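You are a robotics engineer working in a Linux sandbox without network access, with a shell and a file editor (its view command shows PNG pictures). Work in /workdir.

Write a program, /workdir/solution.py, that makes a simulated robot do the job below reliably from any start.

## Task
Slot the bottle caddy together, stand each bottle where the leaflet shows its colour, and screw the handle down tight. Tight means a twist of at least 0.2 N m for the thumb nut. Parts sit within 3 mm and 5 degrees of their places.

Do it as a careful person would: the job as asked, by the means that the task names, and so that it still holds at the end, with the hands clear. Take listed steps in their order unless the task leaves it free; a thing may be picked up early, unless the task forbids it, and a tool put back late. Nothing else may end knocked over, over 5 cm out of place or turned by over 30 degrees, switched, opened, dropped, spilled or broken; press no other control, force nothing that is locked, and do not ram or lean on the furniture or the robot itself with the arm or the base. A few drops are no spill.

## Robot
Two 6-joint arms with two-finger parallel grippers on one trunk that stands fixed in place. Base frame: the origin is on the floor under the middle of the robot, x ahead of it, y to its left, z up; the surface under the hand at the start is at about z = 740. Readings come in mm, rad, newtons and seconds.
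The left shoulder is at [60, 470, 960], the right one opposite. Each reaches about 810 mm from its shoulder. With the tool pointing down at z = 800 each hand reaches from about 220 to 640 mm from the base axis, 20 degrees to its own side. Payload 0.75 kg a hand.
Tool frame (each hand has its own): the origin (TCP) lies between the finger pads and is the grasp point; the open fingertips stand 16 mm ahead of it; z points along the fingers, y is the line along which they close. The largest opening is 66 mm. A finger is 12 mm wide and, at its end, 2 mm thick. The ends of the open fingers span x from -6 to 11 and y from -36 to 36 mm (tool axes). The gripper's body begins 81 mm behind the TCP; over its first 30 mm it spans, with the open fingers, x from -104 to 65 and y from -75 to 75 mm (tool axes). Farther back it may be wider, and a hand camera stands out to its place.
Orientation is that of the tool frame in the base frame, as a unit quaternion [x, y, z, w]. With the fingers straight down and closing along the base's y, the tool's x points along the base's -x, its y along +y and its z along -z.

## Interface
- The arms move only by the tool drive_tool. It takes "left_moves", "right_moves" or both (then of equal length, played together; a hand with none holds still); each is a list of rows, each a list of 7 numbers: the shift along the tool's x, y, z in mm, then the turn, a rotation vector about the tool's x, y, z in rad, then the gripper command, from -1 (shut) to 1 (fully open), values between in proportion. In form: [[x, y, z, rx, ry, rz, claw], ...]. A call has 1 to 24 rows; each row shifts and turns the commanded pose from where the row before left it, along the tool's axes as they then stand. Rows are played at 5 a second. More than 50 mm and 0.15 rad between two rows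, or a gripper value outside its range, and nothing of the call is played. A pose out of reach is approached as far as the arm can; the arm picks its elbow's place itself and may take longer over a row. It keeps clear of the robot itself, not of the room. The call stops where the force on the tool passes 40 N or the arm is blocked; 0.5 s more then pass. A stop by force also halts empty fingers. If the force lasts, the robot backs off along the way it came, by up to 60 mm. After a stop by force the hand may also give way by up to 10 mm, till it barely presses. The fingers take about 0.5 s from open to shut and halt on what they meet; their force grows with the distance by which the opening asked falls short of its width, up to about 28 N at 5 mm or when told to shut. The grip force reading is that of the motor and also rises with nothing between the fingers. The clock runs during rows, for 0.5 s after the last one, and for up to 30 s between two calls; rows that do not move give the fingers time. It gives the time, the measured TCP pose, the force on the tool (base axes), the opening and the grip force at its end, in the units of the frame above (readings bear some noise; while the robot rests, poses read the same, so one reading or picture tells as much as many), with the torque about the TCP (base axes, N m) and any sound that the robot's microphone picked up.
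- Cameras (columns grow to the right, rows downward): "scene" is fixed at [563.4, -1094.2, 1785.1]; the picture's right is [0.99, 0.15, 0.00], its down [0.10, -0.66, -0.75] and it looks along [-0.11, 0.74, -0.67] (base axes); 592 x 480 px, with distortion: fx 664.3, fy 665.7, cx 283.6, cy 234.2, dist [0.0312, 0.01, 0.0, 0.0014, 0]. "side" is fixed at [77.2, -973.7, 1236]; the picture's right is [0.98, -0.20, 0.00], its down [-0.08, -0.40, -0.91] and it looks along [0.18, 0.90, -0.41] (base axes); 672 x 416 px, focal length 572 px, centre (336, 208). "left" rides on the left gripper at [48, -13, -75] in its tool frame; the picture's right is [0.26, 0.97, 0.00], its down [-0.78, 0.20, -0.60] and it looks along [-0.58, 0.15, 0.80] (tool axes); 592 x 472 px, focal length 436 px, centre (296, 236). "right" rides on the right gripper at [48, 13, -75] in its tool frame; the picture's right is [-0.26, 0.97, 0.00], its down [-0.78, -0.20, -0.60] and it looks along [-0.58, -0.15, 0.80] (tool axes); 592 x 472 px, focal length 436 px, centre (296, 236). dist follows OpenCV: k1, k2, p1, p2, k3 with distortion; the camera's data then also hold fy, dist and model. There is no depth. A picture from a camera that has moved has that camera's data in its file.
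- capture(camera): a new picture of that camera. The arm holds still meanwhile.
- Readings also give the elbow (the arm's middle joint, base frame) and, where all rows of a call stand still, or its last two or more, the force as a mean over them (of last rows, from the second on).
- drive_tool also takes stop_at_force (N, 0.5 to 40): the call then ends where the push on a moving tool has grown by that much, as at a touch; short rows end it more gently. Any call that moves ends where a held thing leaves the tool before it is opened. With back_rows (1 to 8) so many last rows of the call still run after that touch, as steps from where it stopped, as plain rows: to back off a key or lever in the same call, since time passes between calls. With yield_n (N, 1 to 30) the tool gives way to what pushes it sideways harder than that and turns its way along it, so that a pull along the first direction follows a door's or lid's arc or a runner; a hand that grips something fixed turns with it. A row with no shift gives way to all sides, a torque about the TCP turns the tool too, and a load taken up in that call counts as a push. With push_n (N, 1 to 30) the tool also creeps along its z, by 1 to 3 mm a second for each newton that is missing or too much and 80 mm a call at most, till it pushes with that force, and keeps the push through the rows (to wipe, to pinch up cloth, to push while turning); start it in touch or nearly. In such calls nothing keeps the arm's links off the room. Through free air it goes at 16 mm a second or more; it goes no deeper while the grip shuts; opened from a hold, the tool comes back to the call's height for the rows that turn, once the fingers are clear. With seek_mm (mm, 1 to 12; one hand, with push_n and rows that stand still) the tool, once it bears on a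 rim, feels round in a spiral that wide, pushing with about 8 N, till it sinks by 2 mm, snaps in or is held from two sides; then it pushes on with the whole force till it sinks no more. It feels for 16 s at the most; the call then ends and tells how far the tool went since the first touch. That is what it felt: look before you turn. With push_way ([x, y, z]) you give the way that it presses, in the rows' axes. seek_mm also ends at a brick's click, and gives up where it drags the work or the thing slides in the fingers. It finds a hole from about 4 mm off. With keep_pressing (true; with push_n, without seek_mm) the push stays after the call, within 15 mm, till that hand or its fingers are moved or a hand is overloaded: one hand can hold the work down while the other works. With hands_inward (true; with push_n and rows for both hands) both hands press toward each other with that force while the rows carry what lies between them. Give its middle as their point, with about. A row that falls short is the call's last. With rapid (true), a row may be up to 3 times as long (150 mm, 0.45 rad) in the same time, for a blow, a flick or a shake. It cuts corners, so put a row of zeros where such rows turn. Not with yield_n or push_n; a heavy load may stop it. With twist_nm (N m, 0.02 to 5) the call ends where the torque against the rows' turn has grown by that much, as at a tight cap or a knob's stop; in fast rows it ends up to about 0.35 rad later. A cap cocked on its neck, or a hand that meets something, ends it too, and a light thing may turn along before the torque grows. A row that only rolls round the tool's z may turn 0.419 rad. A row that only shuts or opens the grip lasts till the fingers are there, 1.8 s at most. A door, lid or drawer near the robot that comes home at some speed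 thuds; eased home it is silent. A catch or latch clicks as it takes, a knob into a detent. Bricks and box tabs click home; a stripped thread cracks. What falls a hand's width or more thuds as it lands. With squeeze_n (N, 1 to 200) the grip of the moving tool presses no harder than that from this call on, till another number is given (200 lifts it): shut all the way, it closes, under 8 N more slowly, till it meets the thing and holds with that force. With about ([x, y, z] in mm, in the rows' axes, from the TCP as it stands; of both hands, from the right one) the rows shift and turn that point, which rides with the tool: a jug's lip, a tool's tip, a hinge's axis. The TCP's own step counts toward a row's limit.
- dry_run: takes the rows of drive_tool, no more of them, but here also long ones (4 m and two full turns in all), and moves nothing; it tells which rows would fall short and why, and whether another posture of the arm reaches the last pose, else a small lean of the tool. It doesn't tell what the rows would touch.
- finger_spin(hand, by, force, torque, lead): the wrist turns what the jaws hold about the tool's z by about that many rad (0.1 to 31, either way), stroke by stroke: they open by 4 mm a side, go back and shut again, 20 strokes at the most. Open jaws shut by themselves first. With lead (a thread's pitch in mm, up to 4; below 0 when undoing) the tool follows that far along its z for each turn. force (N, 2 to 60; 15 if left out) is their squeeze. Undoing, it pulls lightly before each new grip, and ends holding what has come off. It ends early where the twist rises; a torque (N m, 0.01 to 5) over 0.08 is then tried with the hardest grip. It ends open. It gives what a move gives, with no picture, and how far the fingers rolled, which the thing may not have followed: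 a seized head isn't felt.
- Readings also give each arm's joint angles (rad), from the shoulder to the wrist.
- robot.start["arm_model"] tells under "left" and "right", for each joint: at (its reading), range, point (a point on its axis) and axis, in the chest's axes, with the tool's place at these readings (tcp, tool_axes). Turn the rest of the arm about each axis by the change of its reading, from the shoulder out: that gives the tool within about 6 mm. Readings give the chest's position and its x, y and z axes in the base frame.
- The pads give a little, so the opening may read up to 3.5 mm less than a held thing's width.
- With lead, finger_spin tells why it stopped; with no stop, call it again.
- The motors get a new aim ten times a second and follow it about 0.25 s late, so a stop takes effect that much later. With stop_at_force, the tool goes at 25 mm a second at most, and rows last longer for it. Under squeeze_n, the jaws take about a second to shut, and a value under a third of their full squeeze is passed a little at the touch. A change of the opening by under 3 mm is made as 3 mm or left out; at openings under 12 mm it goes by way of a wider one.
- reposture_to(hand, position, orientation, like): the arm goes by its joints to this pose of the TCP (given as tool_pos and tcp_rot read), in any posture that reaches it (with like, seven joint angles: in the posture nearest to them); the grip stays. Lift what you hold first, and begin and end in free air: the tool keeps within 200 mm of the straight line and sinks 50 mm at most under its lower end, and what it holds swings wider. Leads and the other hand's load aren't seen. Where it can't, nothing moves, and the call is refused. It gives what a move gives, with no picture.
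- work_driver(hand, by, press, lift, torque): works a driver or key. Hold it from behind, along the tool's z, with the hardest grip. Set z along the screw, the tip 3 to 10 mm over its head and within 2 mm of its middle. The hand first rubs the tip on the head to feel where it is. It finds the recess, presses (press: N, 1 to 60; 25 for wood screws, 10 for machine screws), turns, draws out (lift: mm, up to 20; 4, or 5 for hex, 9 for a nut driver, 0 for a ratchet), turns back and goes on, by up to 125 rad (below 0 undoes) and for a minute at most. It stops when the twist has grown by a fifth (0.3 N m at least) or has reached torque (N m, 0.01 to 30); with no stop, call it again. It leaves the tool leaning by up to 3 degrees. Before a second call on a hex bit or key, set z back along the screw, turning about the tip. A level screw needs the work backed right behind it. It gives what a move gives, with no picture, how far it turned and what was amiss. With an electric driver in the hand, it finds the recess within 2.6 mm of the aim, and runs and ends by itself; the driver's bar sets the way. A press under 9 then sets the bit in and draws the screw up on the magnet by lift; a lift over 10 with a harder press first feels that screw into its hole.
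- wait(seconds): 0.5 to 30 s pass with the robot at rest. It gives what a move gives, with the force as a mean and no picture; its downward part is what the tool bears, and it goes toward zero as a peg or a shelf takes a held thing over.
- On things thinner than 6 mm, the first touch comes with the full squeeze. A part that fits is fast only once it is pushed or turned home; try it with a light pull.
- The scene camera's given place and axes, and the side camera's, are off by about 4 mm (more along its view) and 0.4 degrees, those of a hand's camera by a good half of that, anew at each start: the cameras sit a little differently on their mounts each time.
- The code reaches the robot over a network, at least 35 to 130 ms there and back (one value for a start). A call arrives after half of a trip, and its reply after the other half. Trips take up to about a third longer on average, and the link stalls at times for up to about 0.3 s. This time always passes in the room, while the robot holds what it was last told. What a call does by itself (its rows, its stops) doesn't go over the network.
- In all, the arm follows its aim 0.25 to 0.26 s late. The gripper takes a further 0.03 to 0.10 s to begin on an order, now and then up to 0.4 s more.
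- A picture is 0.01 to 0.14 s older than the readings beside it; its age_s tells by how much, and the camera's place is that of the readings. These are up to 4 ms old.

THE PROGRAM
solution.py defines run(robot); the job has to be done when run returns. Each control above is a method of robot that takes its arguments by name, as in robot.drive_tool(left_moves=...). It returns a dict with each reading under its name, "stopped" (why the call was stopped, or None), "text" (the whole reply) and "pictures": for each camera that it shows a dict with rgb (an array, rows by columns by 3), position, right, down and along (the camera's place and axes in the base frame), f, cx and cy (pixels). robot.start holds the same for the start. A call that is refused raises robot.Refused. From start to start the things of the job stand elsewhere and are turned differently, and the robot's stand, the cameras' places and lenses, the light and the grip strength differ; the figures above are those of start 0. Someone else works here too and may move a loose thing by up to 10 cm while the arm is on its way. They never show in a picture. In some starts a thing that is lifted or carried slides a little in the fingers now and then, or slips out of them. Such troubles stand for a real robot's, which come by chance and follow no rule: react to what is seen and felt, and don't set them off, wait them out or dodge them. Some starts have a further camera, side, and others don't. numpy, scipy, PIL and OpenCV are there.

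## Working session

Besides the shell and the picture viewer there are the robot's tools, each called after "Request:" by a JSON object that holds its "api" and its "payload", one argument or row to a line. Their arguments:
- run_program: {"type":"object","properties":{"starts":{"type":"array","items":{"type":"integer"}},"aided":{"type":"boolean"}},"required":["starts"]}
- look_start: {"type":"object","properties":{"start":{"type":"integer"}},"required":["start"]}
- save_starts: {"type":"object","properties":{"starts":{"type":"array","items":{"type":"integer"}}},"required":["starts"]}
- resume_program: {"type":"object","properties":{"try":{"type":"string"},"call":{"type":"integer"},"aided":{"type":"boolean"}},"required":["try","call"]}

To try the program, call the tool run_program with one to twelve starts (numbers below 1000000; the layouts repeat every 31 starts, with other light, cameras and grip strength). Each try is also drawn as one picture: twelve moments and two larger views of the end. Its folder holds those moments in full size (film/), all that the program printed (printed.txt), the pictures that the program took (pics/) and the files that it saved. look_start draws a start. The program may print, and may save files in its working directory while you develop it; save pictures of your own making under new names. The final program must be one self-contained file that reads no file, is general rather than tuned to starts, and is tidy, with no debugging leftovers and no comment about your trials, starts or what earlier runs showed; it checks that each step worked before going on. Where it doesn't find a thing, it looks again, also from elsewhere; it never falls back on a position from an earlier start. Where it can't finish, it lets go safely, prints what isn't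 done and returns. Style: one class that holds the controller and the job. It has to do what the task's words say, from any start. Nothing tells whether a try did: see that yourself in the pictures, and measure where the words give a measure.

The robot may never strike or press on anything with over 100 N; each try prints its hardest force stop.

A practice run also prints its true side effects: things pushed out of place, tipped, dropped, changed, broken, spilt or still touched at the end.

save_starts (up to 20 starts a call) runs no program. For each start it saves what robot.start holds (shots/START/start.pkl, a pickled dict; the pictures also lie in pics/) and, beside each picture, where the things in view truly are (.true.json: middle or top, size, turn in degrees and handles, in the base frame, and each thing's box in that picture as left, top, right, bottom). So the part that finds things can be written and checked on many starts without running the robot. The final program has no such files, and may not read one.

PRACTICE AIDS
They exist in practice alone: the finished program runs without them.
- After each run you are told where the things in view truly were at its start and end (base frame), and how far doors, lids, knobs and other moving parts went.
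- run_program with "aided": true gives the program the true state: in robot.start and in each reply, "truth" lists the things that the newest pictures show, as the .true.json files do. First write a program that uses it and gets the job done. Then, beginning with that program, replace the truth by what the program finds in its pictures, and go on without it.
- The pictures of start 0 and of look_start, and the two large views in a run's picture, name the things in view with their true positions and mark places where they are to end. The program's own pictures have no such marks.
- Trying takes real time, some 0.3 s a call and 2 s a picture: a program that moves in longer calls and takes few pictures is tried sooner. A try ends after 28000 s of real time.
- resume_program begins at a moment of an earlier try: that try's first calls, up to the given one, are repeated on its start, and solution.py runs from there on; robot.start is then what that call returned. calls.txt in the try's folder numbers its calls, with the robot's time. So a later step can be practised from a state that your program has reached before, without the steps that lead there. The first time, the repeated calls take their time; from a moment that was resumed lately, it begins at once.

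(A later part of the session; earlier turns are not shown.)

```bash
cd /workdir && wc -l src/* && cat src/h_job.py
```

```text
   166 src/a_geometry.py
   243 src/b_shapes.py
   276 src/c_vision.py
   346 src/d_filter.py
   203 src/e_looking.py
   212 src/f_motion.py
   202 src/g_choosing.py
   338 src/h_job.py
  1986 total

    # ------------------------------------------------------------ handling things

    def reparent(self, thing, parent, spread):
        self.anchor(thing, parent, (inv(self.where(parent)) if parent else np.eye(4)) @ self.where(thing), spread)

    def relocate(self, thing, view):
        """Finds a thing that is not where it was thought to be."""
        thing = self.stand if thing.parent is self.stand else thing
        last, views = self.where(thing), [view]
        if self.face(view.hand, [(thing, last)], distances=(420, 500)):
            views.append(self.snap(view.hand))
        if not self.find(thing, views):
            self.survey()

    def take_hold(self, hand, thing, grip):
        """Shuts the fingers on a thing, with a look at it first. False if it has moved or escaped them."""
        how = HANDLING[thing.kind]
        expected = self.where(thing) @ grip
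        self.venture = (hand, expected)
        self.rest(OTHER[hand])
        self.set_claw(hand, how.opening)
        self.travel(hand, expected @ pose(z=-how.back))
        self.loosen(thing, 0.2 * self.play(thing))
        view = self.look(hand)
        if thing not in view.seen:
            self.relocate(thing, view)
            return False
        if norm(step_between(expected, self.where(thing) @ grip) * IN_MM) > 4:
            self.move(hand, self.where(thing) @ grip @ pose(z=13 - how.back))
            self.look(hand)
        if self.move(hand, self.where(thing) @ grip, 10):
            self.set_claw(hand, 0)
            if self.holds(hand, thing):
                return True
        self.snags.append(self.venture)
        self.let_go(hand, thing.kind)
        return False

    def holds(self, hand, thing):
        return HANDLING[thing.kind].width - 4.5 < self.width(hand) < HANDLING[thing.kind].opening - 4

    def let_go(self, hand, kind):
        """Opens the fingers and lifts them clear."""
        self.arms[hand].held = None
        self.set_claw(hand, HANDLING[kind].opening)
        tool = self.tool(hand)
        self.move(hand, tool @ pose(z=-HANDLING[kind].back) if kind == "frame" else raised(tool, RETREAT), 10)

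    def attach(self, hand, thing, grip):
        """Notes that a thing is now held; the pads have centred it, and have squared it unless it is a bottle."""
        free = thing.kind in BOTTLES
        off = step_between(grip, inv(self.where(thing)) @ self.tool(hand)) * [1, 0, 1, free, 1, free]
        self.anchor(thing, hand, inv(grip @ step_pose(off)), upright(thing.kind, 0, 0.6 * grip[0, 1]))
        self.loosen(thing, 0.3 * self.play(thing))
        self.arms[hand].held = thing

    def pick(self, plan):
        hand, arm, thing = plan.hand, self.arms[plan.hand], plan.thing
        if not self.take_hold(hand, thing, plan.grip):
            return False
        path = lifting(arm.root, thing.kind, self.tool(hand, arm.goal))
        thing.home = spot_for(thing.kind, thing.parent, thing.local)
        thing.home.local = pose(*(path[-1] - self.tool(hand, arm.goal))[:2, 3]) @ thing.local
        self.attach(hand, thing, plan.grip)
        if not self.move(hand, path, 10):
            raise RuntimeError(f"the {hand} arm can't lift the {thing.kind}")
        self.watch(hand, [hand])
        return True

    def check_load(self, hand):
        arm = self.arms[hand]
        if not self.holds(hand, arm.held):
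            thing, arm.held = arm.held, None
            self.reparent(thing, None, 0)
            thing.lost = True
            raise RuntimeError(f"the {thing.kind} slipped out of the {hand} hand")

    def misfit(self, thing, at):
        """How far a thing's lower ends lie beside and above those of a pose, at the most."""
        ends = np.outer((-1, 1), (0 if thing.shape.round else thing.shape.high[0], 0, 0))
        misses = [carry(inv(at @ turn) @ self.where(thing), ends) - ends for turn in (np.eye(4), pose(yaw=np.pi))]
        miss = min(misses, key=norm)
        return norm(miss[:, :2], axis=1).max(), miss[:, 2].max()

    def jostle_frame(self, shift):
        self.loosen(self.frame, np.diag(np.square([shift, shift, 0, 0, 0, shift / 100])))

    def watch(self, hand, hands):
        """Looks at a held thing, which may have shifted in the fingers, with some hands."""
        self.check_load(hand)
        self.loosen(self.arms[hand].held, 0.1 * self.play(self.arms[hand].held))
        self.jostle_frame(0.3)
        for each in hands:
            self.look(each)

    def approach(self, hand, seat):
        """Carries a held thing to above a seat, and gives the turn in which it is to go in."""
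        thing = self.arms[hand].held
        for _, turn in self.ways(hand, thing, inv(thing.local), seat, 60, self.tool(hand), 8)[:5]:
            self.venture = (hand, self.where(seat) @ turn @ inv(thing.local))
            if self.try_travel(hand, raised(self.venture[1], seat.entry)):
                return turn
        raise RuntimeError(f"the {hand} arm can't bring the {thing.kind} to its place")

    def lower(self, hand, seat, turn, stops, hands):
        """Takes a held thing down from stop to stop, and back up by one where it catches.

        Each stop is come to from above, also to aim anew, as the joints' friction is then always the same.
        """
        thing, index, aims, at = self.arms[hand].held, 0, 0, turn
        for _ in range(30):
            height, allowed = stops[index]
            path = [raised(self.where(seat) @ at, height or -3) @ inv(thing.local)]
            if height and (self.tool(hand) - path[0])[2, 3] < 5:
                path.insert(0, raised(path[0], 10))
            if not self.move(hand, path, 7, np.zeros(3)):
                raise RuntimeError(f"the {hand} arm was stopped")
            self.watch(hand, hands)
            beside, above = self.misfit(thing, raised(self.where(seat) @ at, height))
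            if index and above > (5.5 if height else allowed):
                index, aims = index - 1, 0
                at = pose(*self.rng.normal(0, 0.3 * stops[index][1], 2)) @ turn
            elif height == 0:
                return
            else:
                self.trim(hand)
                index, aims = (index, aims + 1) if beside > allowed and aims < 4 else (index + 1, 0)
        raise RuntimeError(f"the {thing.kind} does not go into its place")

    def leave(self, hand, seat, turn, hands):
        """Lets go of a thing that rests in a seat, and tells whether it is seen there."""
        thing, at = self.arms[hand].held, self.where(seat) @ turn
        at[:2, 3] = self.where(thing)[:2, 3]
        self.anchor(thing, None, at, 0)
        self.reparent(thing, seat.parent, 0)
        self.loosen(thing, 0.5 * self.play(thing))
        self.let_go(hand, thing.kind)
        return any([thing in self.look(each).seen for each in hands])

    def deliver(self, hand, seat):
        """Carries a held thing to a seat and leaves it there; where it has to fit, the other hand watches."""
        thing, hands = self.arms[hand].held, [hand]
        turn = self.approach(hand, seat)
        if seat.parent:
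            at, root = self.where(seat) @ turn, self.arms[hand].root
            beside = arm_parts(hand, root, inverse(root, at @ inv(thing.local)), self.width(hand))
            sights = [(thing, raised(at, seat.stops[0][0])), (thing, at), (seat.parent, self.where(seat.parent))]
            if self.face(OTHER[hand], sights, beside=beside):
                hands.insert(0, OTHER[hand])
            self.watch(hand, hands)
        self.lower(hand, seat, turn, seat.stops, hands)
        if thing.kind == "nut" and seat.parent:
            self.arms[hand].held = None
            self.anchor(thing, self.frame, seat.local, upright("nut", 0.3, 0))
            return self.screw(hand, thing)
        grip = inv(thing.local)
        seen = self.leave(hand, seat, turn, hands)
        for _ in range(4 if thing.kind in BOTTLES and seat.parent else 0):
            if not seen or self.misfit(thing, self.where(seat))[0] < 2:
                break
            seen = self.centre(hand, thing, seat, turn, grip, hands)
        return seen

    def centre(self, hand, thing, seat, turn, grip, hands):
        """Moves a bottle to the middle of its cell, lifting it only just."""
        grip = min((grips(thing.kind).turns[:, None] @ grips(thing.kind).tools).reshape(-1, 4, 4), key=lambda tool: stride(tool, grip))
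        self.move(hand, self.where(thing) @ grip, 10)
        self.set_claw(hand, 0)
        self.attach(hand, thing, grip)
        self.lower(hand, seat, turn, seat.stops[-2:], [])
        return self.leave(hand, seat, turn, hands)

    def regrip(self, hand, nut):
        """Opens the fingers, turns them back, and shuts them on a nut on its stud with the wrist's axis on its axis."""
        self.set_claw(hand, 38)
        self.roll(hand, -STROKE)
        self.jostle_frame(1)
        self.look(hand)
        at, grip = self.where(nut), grips("nut").tools[0]
        self.move(hand, at @ pose(yaw=heading(inv(at) @ self.tool(hand)) - heading(grip)) @ grip, 10)
        self.set_claw(hand, 0)
        if not self.holds(hand, nut):
            raise RuntimeError("the nut is not on its stud")

    def twist(self, hand):
        """Turns a gripped nut on in small steps, and tells whether it came to bear the twist of a tight one."""
        for _ in range(24):
            self.roll(hand, self.arms[hand].goal[5] + 0.05, 0.03)
            if abs(self.reading[f"{hand}_moment"][2]) > TIGHT:
                return True
        return False

    def screw(self, hand, nut):
        """Runs a nut that is gripped on its stud down stroke by stroke, and twists it tight."""
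        down = WALL_TOP + HANDLE_HEIGHT
        self.rest(OTHER[hand])
        for _ in range(14):
            start = self.joints(hand)[5]
            snug = not self.roll(hand, STROKE, twist_nm=0.1)
            if snug:
                self.synchronise(hand)
            nut.local = raised(nut.local, max((start - self.joints(hand)[5]) * PITCH / (2 * np.pi), down - nut.local[2, 3]))
            self.loosen(nut, np.diag([0, 0, 0.5, 0, 0, 0]))
            self.regrip(hand, nut)
            if snug and self.twist(hand):
                self.let_go(hand, "nut")
                return nut in self.look(hand).seen and nut.local[2, 3] < down + 2
        raise RuntimeError("the nut does not get tight")

    def park(self, thing, seats, keep_out=()):
        """Moves a thing to a free place on the table, if it can; a bottle that bars the way to it goes first."""
        for _ in range(4):
            plan, spot = self.choose_spot(thing, seats, keep_out)
            if plan is None:
                at, root = self.where(thing), self.arms[self.nearer(thing)].root
                before = pose(*60 * unit((root - at)[:2, 3])) @ at
                bars = [other for other in self.loose(*BOTTLES) if outreach(before, self.where(other)) < 150
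                        and (thing.kind not in BOTTLES or outreach(root, self.where(other)) < outreach(root, at))]
                if not any(self.park(other, self.open_seats(other.kind), [*keep_out, (thing.shape, before, 130)])
                           for other in sorted(bars, key=lambda other: outreach(before, self.where(other)))):
                    break
            elif self.pick(plan):
                self.deliver(plan.hand, spot)
                return True
        return False

    def open_seats(self, kind):
        return [seat for seat in self.seats if seat.kind == kind and seat.thing is None]

    def in_the_way(self, frames, sites):
        """The zone that the frame needs on its way through some poses and at some sites, and the things in it."""
        zone = [(shape_of("berth"), at, gap) for poses, gap in ((frames, 25), (sites, ELBOW_ROOM + 10)) for at in poses]
        things = []
        for thing in self.loose(*BOTTLES) + self.loose("handle", "nut"):
            gaps, need = self.berth_gaps(thing, frames), ELBOW_ROOM * (thing.kind in BOTTLES)
            if gaps.min() < min(gaps[0] - 3, 20) or self.berth_gaps(thing, sites).min() < need:
                things.append(thing)
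        return zone, things

    def drag(self, hand, grip, path):
        """Pulls the frame along by one wall, then looks where it has got to."""
        if not self.take_hold(hand, self.frame, grip):
            return
        arm, tools = self.arms[hand], self.where(self.frame) @ inv(path[0]) @ path @ grip
        self.follow(hand, [inverse(arm.root, tool) for tool in tools], 4 * unit((tools[-1] - tools[0])[:3, 3]))
        arm.goal, arm.way = self.joints(hand), np.zeros(6)
        self.follow(hand, [self.true_joints(hand)], np.zeros(3))
        at = self.tool(hand) @ inv(grip)
        self.anchor(self.frame, None, pose(*at[:2, 3], TABLE, heading(at)), upright("frame", 8, 0.08))
        self.let_go(hand, "frame")
        self.look(hand)
        if self.face(hand, [(self.frame, self.where(self.frame))], distances=(340, 420)):
            view = self.look(hand)
            if self.frame not in view.seen:
                self.relocate(self.frame, view)

    def foresee(self, terrain, later, drags):
        """The poses through which the frame goes by some drags and in the later stages, and where it is worked on."""
        frames, sites = [self.where(self.frame)], []
        for stage in (*later, None):
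            frames += [at for _, path in drags for at in path[2::2]]
            sites.append(frames[-1])
            drags = next(iter(drag_plans(terrain, *stage, frames[-1])), []) if stage else []
        return np.array(frames), np.array(sites)

    def make_workplace(self):
        """Brings the frame to where the arms reach the seats that are next to be filled, and clears the table round it."""
        terrain = self.terrain()
        stage, *later = self.stage_charts(terrain)
        for count in range(10):
            for drags in (*drag_plans(terrain, *stage, self.where(self.frame), 2 + count / 2), []):
                hold = drags and self.choose_drag(*drags[0], self.in_the_way(*self.foresee(terrain, [], drags))[1])
                if hold:
                    break
            frames, sites = self.foresee(terrain, later, drags)
            (zone, things), self.site = self.in_the_way(frames, sites), sites[-1]
            for thing in things:
                self.park(thing, self.open_seats(thing.kind), zone)
            if not drags:
                return
            hold = self.choose_drag(*drags[0], [])
            if hold:
                self.drag(*hold, drags[0][1])

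    def fill(self, seat):
        """One attempt to get a part into a seat, by way of the table where that is much easier."""
        things = self.loose(seat.kind)
        plan = self.choose(things, seat)
        if seat.kind not in BOARDS:
            thing = plan.thing if plan else min(things, key=lambda thing: norm((self.where(thing) - self.where(seat))[:2, 3]))
            least = self.ease(seat.kind, self.where(seat), seat).min()
            if plan is None or (plan.cost > least + 11 and not thing.home):
                if self.park(thing, [seat], [(shape_of("berth"), self.where(self.frame), 45)]):
                    return
        if plan is None:
            raise RuntimeError(f"no hand can take the {seat.kind} to its place")
        if self.pick(plan) and self.deliver(plan.hand, seat):
            beside, above = self.misfit(plan.thing, self.where(seat))
            if beside < 2.5 and above < 2:
                seat.thing = plan.thing

    def assemble(self):
        """Fills the seats that are still open, in the leaflet's order."""
        for kinds in STAGES:
            if any(map(self.open_seats, kinds)) and not any(seat.thing for seat in self.seats if seat.kind in BOTTLES):
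                self.make_workplace()
            for kind in kinds:
                for _ in range(8):
                    if self.open_seats(kind):
                        self.fill(max(self.open_seats(kind), key=lambda seat: self.where(seat)[0, 3]))
                if self.open_seats(kind):
                    raise RuntimeError(f"the {kind} is not in its place")

    def recover(self):
        """Notes what has failed, and puts back what a hand still holds."""
        if self.venture:
            self.snags.append(self.venture)
        for hand, arm in self.arms.items():
            if arm.held:
                self.deliver(hand, arm.held.home)

    def work(self):
        for attempt in range(8):
            try:
                self.recover()
                self.survey()
                self.seats = self.seats or self.make_seats()
                self.assemble()
                break
            except (RuntimeError, self.robot.Refused) as trouble:
                print(f"Trouble: {trouble}")
        for hand in HANDS:
            self.rest(hand)


def run(robot):
    Caddy(robot).work()
```

```bash
cd /workdir && cat src/g_choosing.py && cat dev/dbg.py && cat dev/lg.sh dev/brief.sh
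```

```text
    # ------------------------------------------------------------ choosing grips and places

    def make_seats(self):
        """The places in the caddy, in the leaflet's order."""
        cells = [pose(x, y, FLOOR) for y in (CELL / 2, -CELL / 2) for x in (-CELL, 0, CELL)]
        places = {"middle": [pose(z=FLOOR)], "side": [pose(0, side * CELL, FLOOR) for side in (-1, 1)],
                  "cross": [pose(side * CELL / 2, 0, FLOOR, np.pi / 2) for side in (-1, 1)],
                  **{kind: [cell for cell, shown in zip(cells, self.cells) if shown == paint]
                     for kind, paint in BOTTLES.items()},
                  "handle": [pose(z=WALL_TOP)],
                  "nut": [pose(end * STUD_X, 0, THREAD_TOP) for end in (-1, 1)]}
        seats, parts = [], [(self.frame.shape, np.eye(4), 0)]
        for kind in places:
            for local in places[kind]:
                how, others = HANDLING[kind], parts + [(shape_of(kind), at, 0) for at in places[kind] if at is not local]
                seat = seat_for(kind, self.frame, local, how.entry, how.stops)
                seat.costs = np.where(grips(kind).rough[:, None], np.inf, seat.costs + crampedness(kind, local, others))
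                seats.append(seat)
            parts += [(shape_of(kind), at, 0) for at in places[kind]]
        return seats

    def loose(self, *kinds):
        return [thing for thing in self.known(*kinds) if all(seat.thing is not thing for seat in self.seats)]

    def nearer(self, thing):
        return min(HANDS, key=lambda hand: outreach(self.arms[hand].root, self.where(thing)))

    def ease(self, kind, places, seat=None):
        """The least cost, for each hand and grip, of taking a thing from some poses or of seating it there."""
        rise, costs = (seat.entry, seat.costs) if seat else (HANDLING[kind].lift, 0)
        return np.stack([(efforts(self.arms[hand].root, kind, places, rise, seat is not None) + costs).min(2)
                         for hand in HANDS], 1)

    def stance(self, hand, kind, tool, leaving, free, obstacles, limit):
        """What it costs, up to limit, to be at a tool pose, at one with the fingers free, and at some with the thing."""
        how, root = HANDLING[kind], self.arms[hand].root
        stages = [(tool, how.opening), (free, how.opening), *((at, how.width) for at in leaving)]
        postures = [inverse(root, at) for at, _ in stages]
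        wrists = np.array([tool, stages[-1][0]]) @ [0, 0, -HAND, 1]
        cost, gap = strain(root, wrists[:, :3]).sum() + max(map(awkwardness, postures)), 25
        cost += sum(4 for side, snag in self.snags if side == hand and stride(snag, tool) < 100)
        for q, (_, width) in zip(postures, stages):
            if cost + tightness(gap) < limit:
                gap = self.room(hand, q, obstacles, gap, width)
        return cost + tightness(gap)

    def ways(self, hand, thing, grip, seat, limit, since=None, spare=0.0):
        """The costs, under limit, and turns in which to take a thing or to put it in a seat, the best first.

        Those are left out that cost more than spare over the best; rolling the wrist from the pose since costs too.
        """
        at, root, kind = self.where(seat or thing), self.arms[hand].root, thing.kind
        ways, turns, obstacles = [], grips(kind).turns, self.obstacles([thing])
        tools = at @ turns @ grip
        extras = np.full(len(tools), overload(root, kind, at, seat is not None))
        if not seat and extras[0]:
            extras += tightness(clearance([(shape_of(kind), place) for place in lifting(root, kind, at)[1:]], obstacles, 25))
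        if since is not None:
            extras += [0.15 * (inverse(root, tool)[5] - inverse(root, since)[5]) ** 2 for tool in tools]
        bounds = extras + strain(root, (tools @ [0, 0, -HAND, 1])[:, :3])
        for index in np.argsort(bounds):
            if bounds[index] < limit:
                tool = tools[index]
                if seat:
                    leaving, free = [raised(tool, seat.entry / 2), raised(tool, seat.entry)], raised(tool, RETREAT)
                else:
                    leaving, free = lifting(root, kind, tool), tool @ pose(z=-HANDLING[kind].back)
                cost = extras[index] + self.stance(hand, kind, tool, leaving, free, obstacles, limit - extras[index])
                if cost < limit:
                    ways.append((cost, turns[index]))
                    limit = min(limit, cost - 0.1 + spare)
        return sorted(ways, key=lambda way: way[0])

    def taking(self, thing):
        """What it costs to take a thing from among the others, for each hand and grip."""
        return np.array([[min((cost for cost, _ in self.ways(hand, thing, grip, None, 25)), default=np.inf)
                          for grip in grips(thing.kind).tools] for hand in HANDS])

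    def choose(self, things, seat, limit=30.0):
        """The best thing, hand and grip for a seat, or None."""
        kind, best, options = seat.kind, None, []
        costs, there = grips(kind).costs, self.ease(kind, self.where(seat), seat)[0]
        for thing in things:
            bounds = there + self.ease(kind, self.where(thing))[0]
            options += [(bound, thing, *index) for index, bound in np.ndenumerate(bounds)]
        for bound, thing, side, index in sorted(options, key=lambda option: option[0]):
            hand, grip = HANDS[side], grips(kind).tools[index]
            for taking, turn in self.ways(hand, thing, grip, None, limit - there[side, index])[:1] if bound < limit else ():
                since = self.where(thing) @ turn @ grip
                for setting, _ in self.ways(hand, thing, grip, seat, limit - costs[index] - taking, since)[:1]:
                    limit = costs[index] + taking + setting
                    best = SimpleNamespace(thing=thing, hand=hand, grip=turn @ grip, cost=limit)
        return best

    def overhang(self, points):
        """How far points lie outside the area that is surely table."""
        return (points[..., :2] @ self.table[:, :2].T + self.table[:, 2]).max(-1)

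    def spots(self, thing, keep_out):
        """Free places on the table for a thing, and what their crowding and distance cost."""
        at = self.where(thing)
        places = (np.arange(220, 720, 20)[:, None] + 1j * np.arange(-600, 600, 20)).reshape(-1, 1)
        places = level_poses(places, np.exp(1j * np.arange(0, 1 if thing.shape.round else 180, 20) * DEG))
        feet = np.c_[thing.shape.corners, np.ones(len(thing.shape.corners))] @ places.swapaxes(1, 2)
        places = places[self.overhang(feet).max(1) < -25]
        gaps = np.min([ground_gaps(thing.shape, places, shape, other) - allowance
                       for shape, other, allowance in self.obstacles([thing]) + keep_out], 0).clip(0, 80)
        costs = ((80 - gaps) / 25) ** 2 + norm(places[:, :3, 3] - at[:3, 3], axis=1) / 250
        places, costs = list(places[gaps > 15]), list(costs[gaps > 15])
        if thing.kind == "nut" and not self.open_seats("handle"):
            places += [self.where(self.frame) @ pose(x, 0, WALL_TOP + HANDLE_HEIGHT) for x in range(-70, 71, 35)]
            costs += [6.0] * 5
        return np.array(places), np.array(costs)

    def choose_spot(self, thing, seats, keep_out=()):
        """The plan and the free place to which to take a thing, so that it goes on well to one of some seats."""
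        kind, (places, costs), taking = thing.kind, self.spots(thing, list(keep_out)), self.taking(thing)
        best, least = (None, None), np.inf
        if len(places):
            seating = np.min([self.ease(kind, self.site @ seat.local, seat) for seat in seats], 0)
            bounds = (costs + (self.ease(kind, places, spot_for(kind, None, None)) + taking).min((1, 2))
                      + (self.ease(kind, places) + seating).min((1, 2)).clip(0, 50))
            for _ in range(25):
                index = bounds.argmin()
                if bounds[index] >= least - 4:
                    break
                spot = spot_for(kind, None, places[index])
                plan = self.choose([thing], spot)
                cost = costs[index] + plan.cost + min((self.taking(spot) + seating).min(), 50) if plan else np.inf
                if cost < least:
                    best, least = (plan, spot), cost
                bounds[norm(places[:, :3, 3] - spot.local[:3, 3], axis=1) < 30] += 100
        return best

    def workplace_costs(self, frames, kinds):
        """What it would cost to fill the open seats of some kinds with the frame at each of some poses."""
        total = np.zeros(len(frames))
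        for kind in filter(self.open_seats, kinds):
            seats, things = self.open_seats(kind), self.loose(kind)
            there = np.array([np.vstack([self.ease(kind, batch @ seat.local, seat) for batch in np.array_split(frames, 10)])
                              for seat in seats])
            there += 3 * (there - 15).clip(0)
            here = self.ease(kind, [self.where(thing) for thing in things])
            if kind not in ROUND:
                here = np.minimum(here + 25, [self.taking(thing) for thing in things])
            if kind in BOARDS:
                here[:, HANDS.index(OTHER[self.nearer(self.stand)])] = np.inf
            here -= here.min((1, 2), keepdims=True)
            costs = (there + here[:, None, None]).min((3, 4))
            if kind not in BOARDS:
                regripped = 6 + (there.min(3) + here.min(2)[:, None, None]).min(3)
                costs = np.minimum(np.minimum(costs, regripped), HANDLING[kind].relay + there.min((2, 3)))
            total += np.min([costs[order, range(len(seats))].sum(0)
                             for order in permutations(range(len(things)), len(seats))], 0)
        return total

    def berth_gaps(self, thing, frames):
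        return ground_gaps(self.frame.shape, frames, thing.shape, self.where(thing))

    def terrain(self):
        """Charts of what it costs to pass a place with the frame, to clear it for work, and to hold a wall there."""
        frames = level_poses(PLACES, WAYS)
        feet = np.c_[box(-100, 100, -65, 65, 0, 0)[:4], np.ones(4)]
        brink, fixed, clutter, clearing = self.overhang(feet @ frames.swapaxes(1, 2)).max(1).clip(0), 1, 0, 0
        for thing in self.loose("stand", "leaflet", *BOARDS):
            fixed = np.minimum(fixed, self.berth_gaps(thing, frames) / (50 if thing is self.leaflet else 25))
        for thing in self.loose(*ROUND, "handle"):
            gaps, effort = self.berth_gaps(thing, frames), (self.taking(thing) + grips(thing.kind).costs).min()
            cost = min(effort / 2, 21) + (2 if thing.kind == "nut" else 4)
            clutter += cost * ((35 - gaps) / 20).clip(0, 1)
            clearing += cost * ((ELBOW_ROOM + 10 - gaps) / 20).clip(0, 1) * (thing.kind in BOTTLES)
        hazards = brink + (4 - 4 * fixed) ** 2
        clearing += hazards + ((325 - frames[:, 0, 3]).clip(0) / 8) ** 2 + (frames[:, 1, 3] / 70) ** 2
        hazards = np.pad((hazards + clutter).reshape(PLACES.shape)[1:-1, 1:-1], ((1, 1), (1, 1), (0, 0)), constant_values=100)
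        holds = [(self.ease("frame", frames @ wall(end)) + grips("frame").costs / 2).min(2).T for end in (1, -1)]
        return SimpleNamespace(hazards=hazards, clearing=clearing.reshape(PLACES.shape),
                               holds=np.concatenate(np.reshape(holds, (2, 2, *PLACES.shape)), 3))

    def stage_charts(self, terrain):
        """For each stage that is still to do, the charts of doing it where the frame is, and of dragging it first."""
        charts, chart, free = [], 0, terrain.hazards < 80
        for kinds in reversed(STAGES):
            if any(map(self.open_seats, kinds)):
                work = np.full(PLACES.shape, np.inf)
                work[free] = self.workplace_costs(level_poses(PLACES[free], WAYS[free]), kinds)
                staying = 1.5 * work.clip(0, 150) + terrain.clearing + chart
                chart = prospects(terrain, staying)
                charts.insert(0, (staying, chart))
        return charts

    def choose_drag(self, end, path, but):
        """The best hand and grip, in the frame's own axes, for a drag, or None."""
        best, limit, obstacles = None, 25.0, self.obstacles([self.frame, *but])
        for hand, turn, index in product(HANDS, grips("frame").turns, np.argsort(grips("frame").costs)):
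            grip, cost = wall(end) @ turn @ grips("frame").tools[index], grips("frame").costs[index]
            for at in path[::4]:
                free = at @ grip @ pose(z=-HANDLING["frame"].back)
                cost += self.stance(hand, "frame", at @ grip, [], free, obstacles, 2 * (limit - cost)) / 2
            if cost < limit:
                best, limit = (hand, grip), cost
        return best
import pickle, io, time, zlib, base64, traceback
np.set_printoptions(precision=1, suppress=True, linewidth=200, legacy='1.25')
KINDS = ("frame", "stand", "leaflet", *BOARDS, *BOTTLES, "handle", "nut")
class Pk(pickle.Pickler):
    def persistent_id(s, o):
        if isinstance(o, SimpleNamespace) and hasattr(o, 'planes'): return [k for k in KINDS if shape_of(k) is o][0]
class Un(pickle.Unpickler):
    def persistent_load(s, k): return shape_of(k)
def freeze(c):
    b = io.BytesIO(); d = {k: v for k, v in vars(c).items() if k in ('rng', 'covariance', 'arms', 'things', 'frame', 'stand', 'leaflet', 'cells', 'table', 'site', 'seats', 'snags', 'venture')}
    d['reading'] = {k: v for k, v in c.reading.items() if k not in ('pictures', 'arm_model', 'truth')}
    Pk(b).dump(d); return zlib.compress(b.getvalue())
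def thaw(c, b): vars(c).update(Un(io.BytesIO(zlib.decompress(b))).load())
class Spy:
    def __init__(s, robot):
        s.robot, s.start, s.Refused, s.n, s.out, s.pic, s.truth = robot, robot.start, robot.Refused, 0, open('log.txt', 'w'), None, None
    def say(s, *a): print(f'[{s.n}]', *a, file=s.out, flush=True)
    def __getattr__(s, name):
        def call(**k):
            r = getattr(s.robot, name)(**k); s.n += 1
            if name == 'capture': s.pic = r['pictures'][k['camera']]; s.truth = r.get('truth')
            else:
                h = k.get('hand') or ('left' if 'left_moves' in k else 'right')
                extra = [l for l in r['text'].split('\n') if not l.startswith(('left_', 'right_', 't:', 'chest', 'left joints', 'right joints', 'stops so', 'stopped in'))]
                s.say('   ', name[:6], h[0], len(k.get(h + '_moves', [])), {a: b for a, b in k.items() if a not in ('left_moves', 'right_moves', 'hand', 'position', 'orientation', 'like')} or '',
                      f"t{r['t']:.0f}", np.array(r[h + '_tool_pos']), 'F', np.array(r[h + '_contact_force']), 'Mz', r[h + '_moment'][2], 'w', r[h + '_width'], 'STOP ' + str(r['stopped']) if r['stopped'] else '', ' | '.join(extra)[:400])
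            return r
        return call
class Debug(Caddy):
    def __init__(s, robot):
        robot = Spy(robot)
        if RESUME: now = robot.start; robot.start = pickle.loads(base64.b64decode(RESUME[0])); robot.n = RESUME[2]
        Caddy.__init__(s, robot)
        if RESUME: thaw(s, base64.b64decode(RESUME[1])); s.reading = {**s.reading, **now}
        s.say = s.robot.say; s.looks = open('looks.pkl', 'wb'); s.count = 0; s.notes = []
        pickle.dump({k: v for k, v in robot.start.items() if k != 'pictures'} | {'pictures': {h: {**p, 'rgb': p['rgb'][:, :, :0]} for h, p in robot.start['pictures'].items() if h in HANDS}}, s.looks)
    def drive(s, hand, aims, *p, **k):
        q0 = s.joints(hand); ok = Caddy.drive(s, hand, aims, *p, **k); a = s.arms[hand]
        with open('moves.pkl', 'ab') as f: pickle.dump(dict(call=s.robot.n, hand=hand, q0=q0, q=s.joints(hand), cmd=np.array([inverse(shoulder(hand), x) for x in aims]), goal=a.goal, way=a.way, lag=a.lag, held=a.held and a.held.kind, ok=ok, F=s.reading[hand + '_contact_force'], push=s.pushing), f)
        return ok
    pushing = 'claw'
    def follow(s, hand, path, push=None, **k):
        s.pushing = push; r = Caddy.follow(s, hand, path, push, **k); s.pushing = 'claw'; return r
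    def snap(s, hand):
        state = freeze(s); v = Caddy.snap(s, hand); p = s.robot.pic
        pickle.dump(dict(hand=hand, call=s.robot.n, state=state, truth=s.robot.truth, pic={**p, 'rgb': cv2.imencode('.png', p['rgb'])[1]}), s.looks); s.looks.flush()
        v.number = s.count; s.count += 1; return v
    def look(s, hand):
        before = {t.slot: s.where(t) for t in s.known()}; s.notes = []; v = Caddy.look(s, hand); held = [a.held for a in s.arms.values() if a.held]
        s.say(f'  look#{v.number} {hand[0]}', ' '.join(s.notes), '| moved', [f"{t.kind[:3]}{step_between(before[t.slot], s.where(t)) * IN_MM}" for t in s.known() if t.slot in before and (t in held or norm(step_between(before[t.slot], s.where(t)) * IN_MM) > 2.5)]); return v
    def compare(s, v, t, *a, **k):
        r = Caddy.compare(s, v, t, *a, **k)
        if r and (s.last is None or r.fit > s.last.fit): s.last = r
        return r
    last = None
    def study(s, v, t):
        s.last = None; ok = Caddy.study(s, v, t)
        if s.last and (s.last.count > 40 or ok): s.notes.append(f"{'' if ok else '!'}{t.kind[:3]}{100 * s.last.fit:.0f}/{100 * s.last.colour:.0f}")
        return ok
    def misfit(s, t, at):
        r = Caddy.misfit(s, t, at); s.say('  misfit', t.kind, f'h{at[2, 3] - 740:.0f}', np.array(r), f'tilt {tilt(s.where(t)) / DEG:.1f}'); return r
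def traced(name):
    def method(s, *a, **k):
        def show(x):
            if hasattr(x, 'grip'): return f"{x.thing.kind}{x.thing.slot} {x.hand} lean{np.degrees(np.arcsin(np.clip(norm(x.grip[:2, 2]), 0, 1))):.0f} cost{x.cost:.0f} at{s.where(x.thing)[:2, 3]}"
            if hasattr(x, 'kind'): return f"{x.kind}{s.where(x)[:3, 3] if x.local is not None else ''}"
            return x if isinstance(x, str) else ''
        s.say(name.upper(), *map(show, a))
        if name in ('recover', 'fill', 'park', 'drag', 'screw', 'deliver', 'make_workplace', 'centre'): open(f'state_{s.robot.n}_{name}.bin', 'wb').write(freeze(s))
        try: r = getattr(Caddy, name)(s, *a, **k)
        except RuntimeError as e: s.say(name, 'RAISED', e); raise
        if r is not None: s.say(name, '->', r)
        return r
    if hasattr(Caddy, name): setattr(Debug, name, method)
for name in ('survey', 'fill', 'park', 'pick', 'deliver', 'drag', 'relocate', 'find', 'screw', 'make_workplace', 'centre', 'recover'): traced(name)
def run(robot):
    c = Debug(robot); t0 = time.process_time()
    try: MAIN(c)
    except Exception as e: t = '/'.join(f'{f.name}:{f.lineno}' for f in traceback.extract_tb(e.__traceback__)[2:] if f.name != 'method') + ' ' + repr(e); print(t); c.say(t)
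    finally:
        open('state_end.bin', 'wb').write(freeze(c)); print('calls', c.robot.n, 'looks', c.count, 'cpu', round(time.process_time() - t0))
MAIN = lambda c: c.work()
RESUME = None
# lg.sh run [from-call [lines]]
awk -v f=${2:-0} '{n=substr($1,2)+0} n>=f' /workdir/runs/$1*/log.txt | sed 's/ \+/ /g; s/drive_ //; s/\[ /[/g' | cut -c1-${W:-230} | head -${3:-200}
W=150 bash /workdir/dev/lg.sh $1 ${2:-0} 9000 | grep -v "look#" | grep -v "\] [lr] .* w [0-9.]* $" | grep -v -- "-> True" | awk '/misfit/{printf "%s ", $0; next} {print ""; print}' | sed 's/\[[0-9]*\] misfit [a-z]* //g; s/ tilt /t/g' | grep -v '^$' | cut -c1-700 | head -${3:-300}
```

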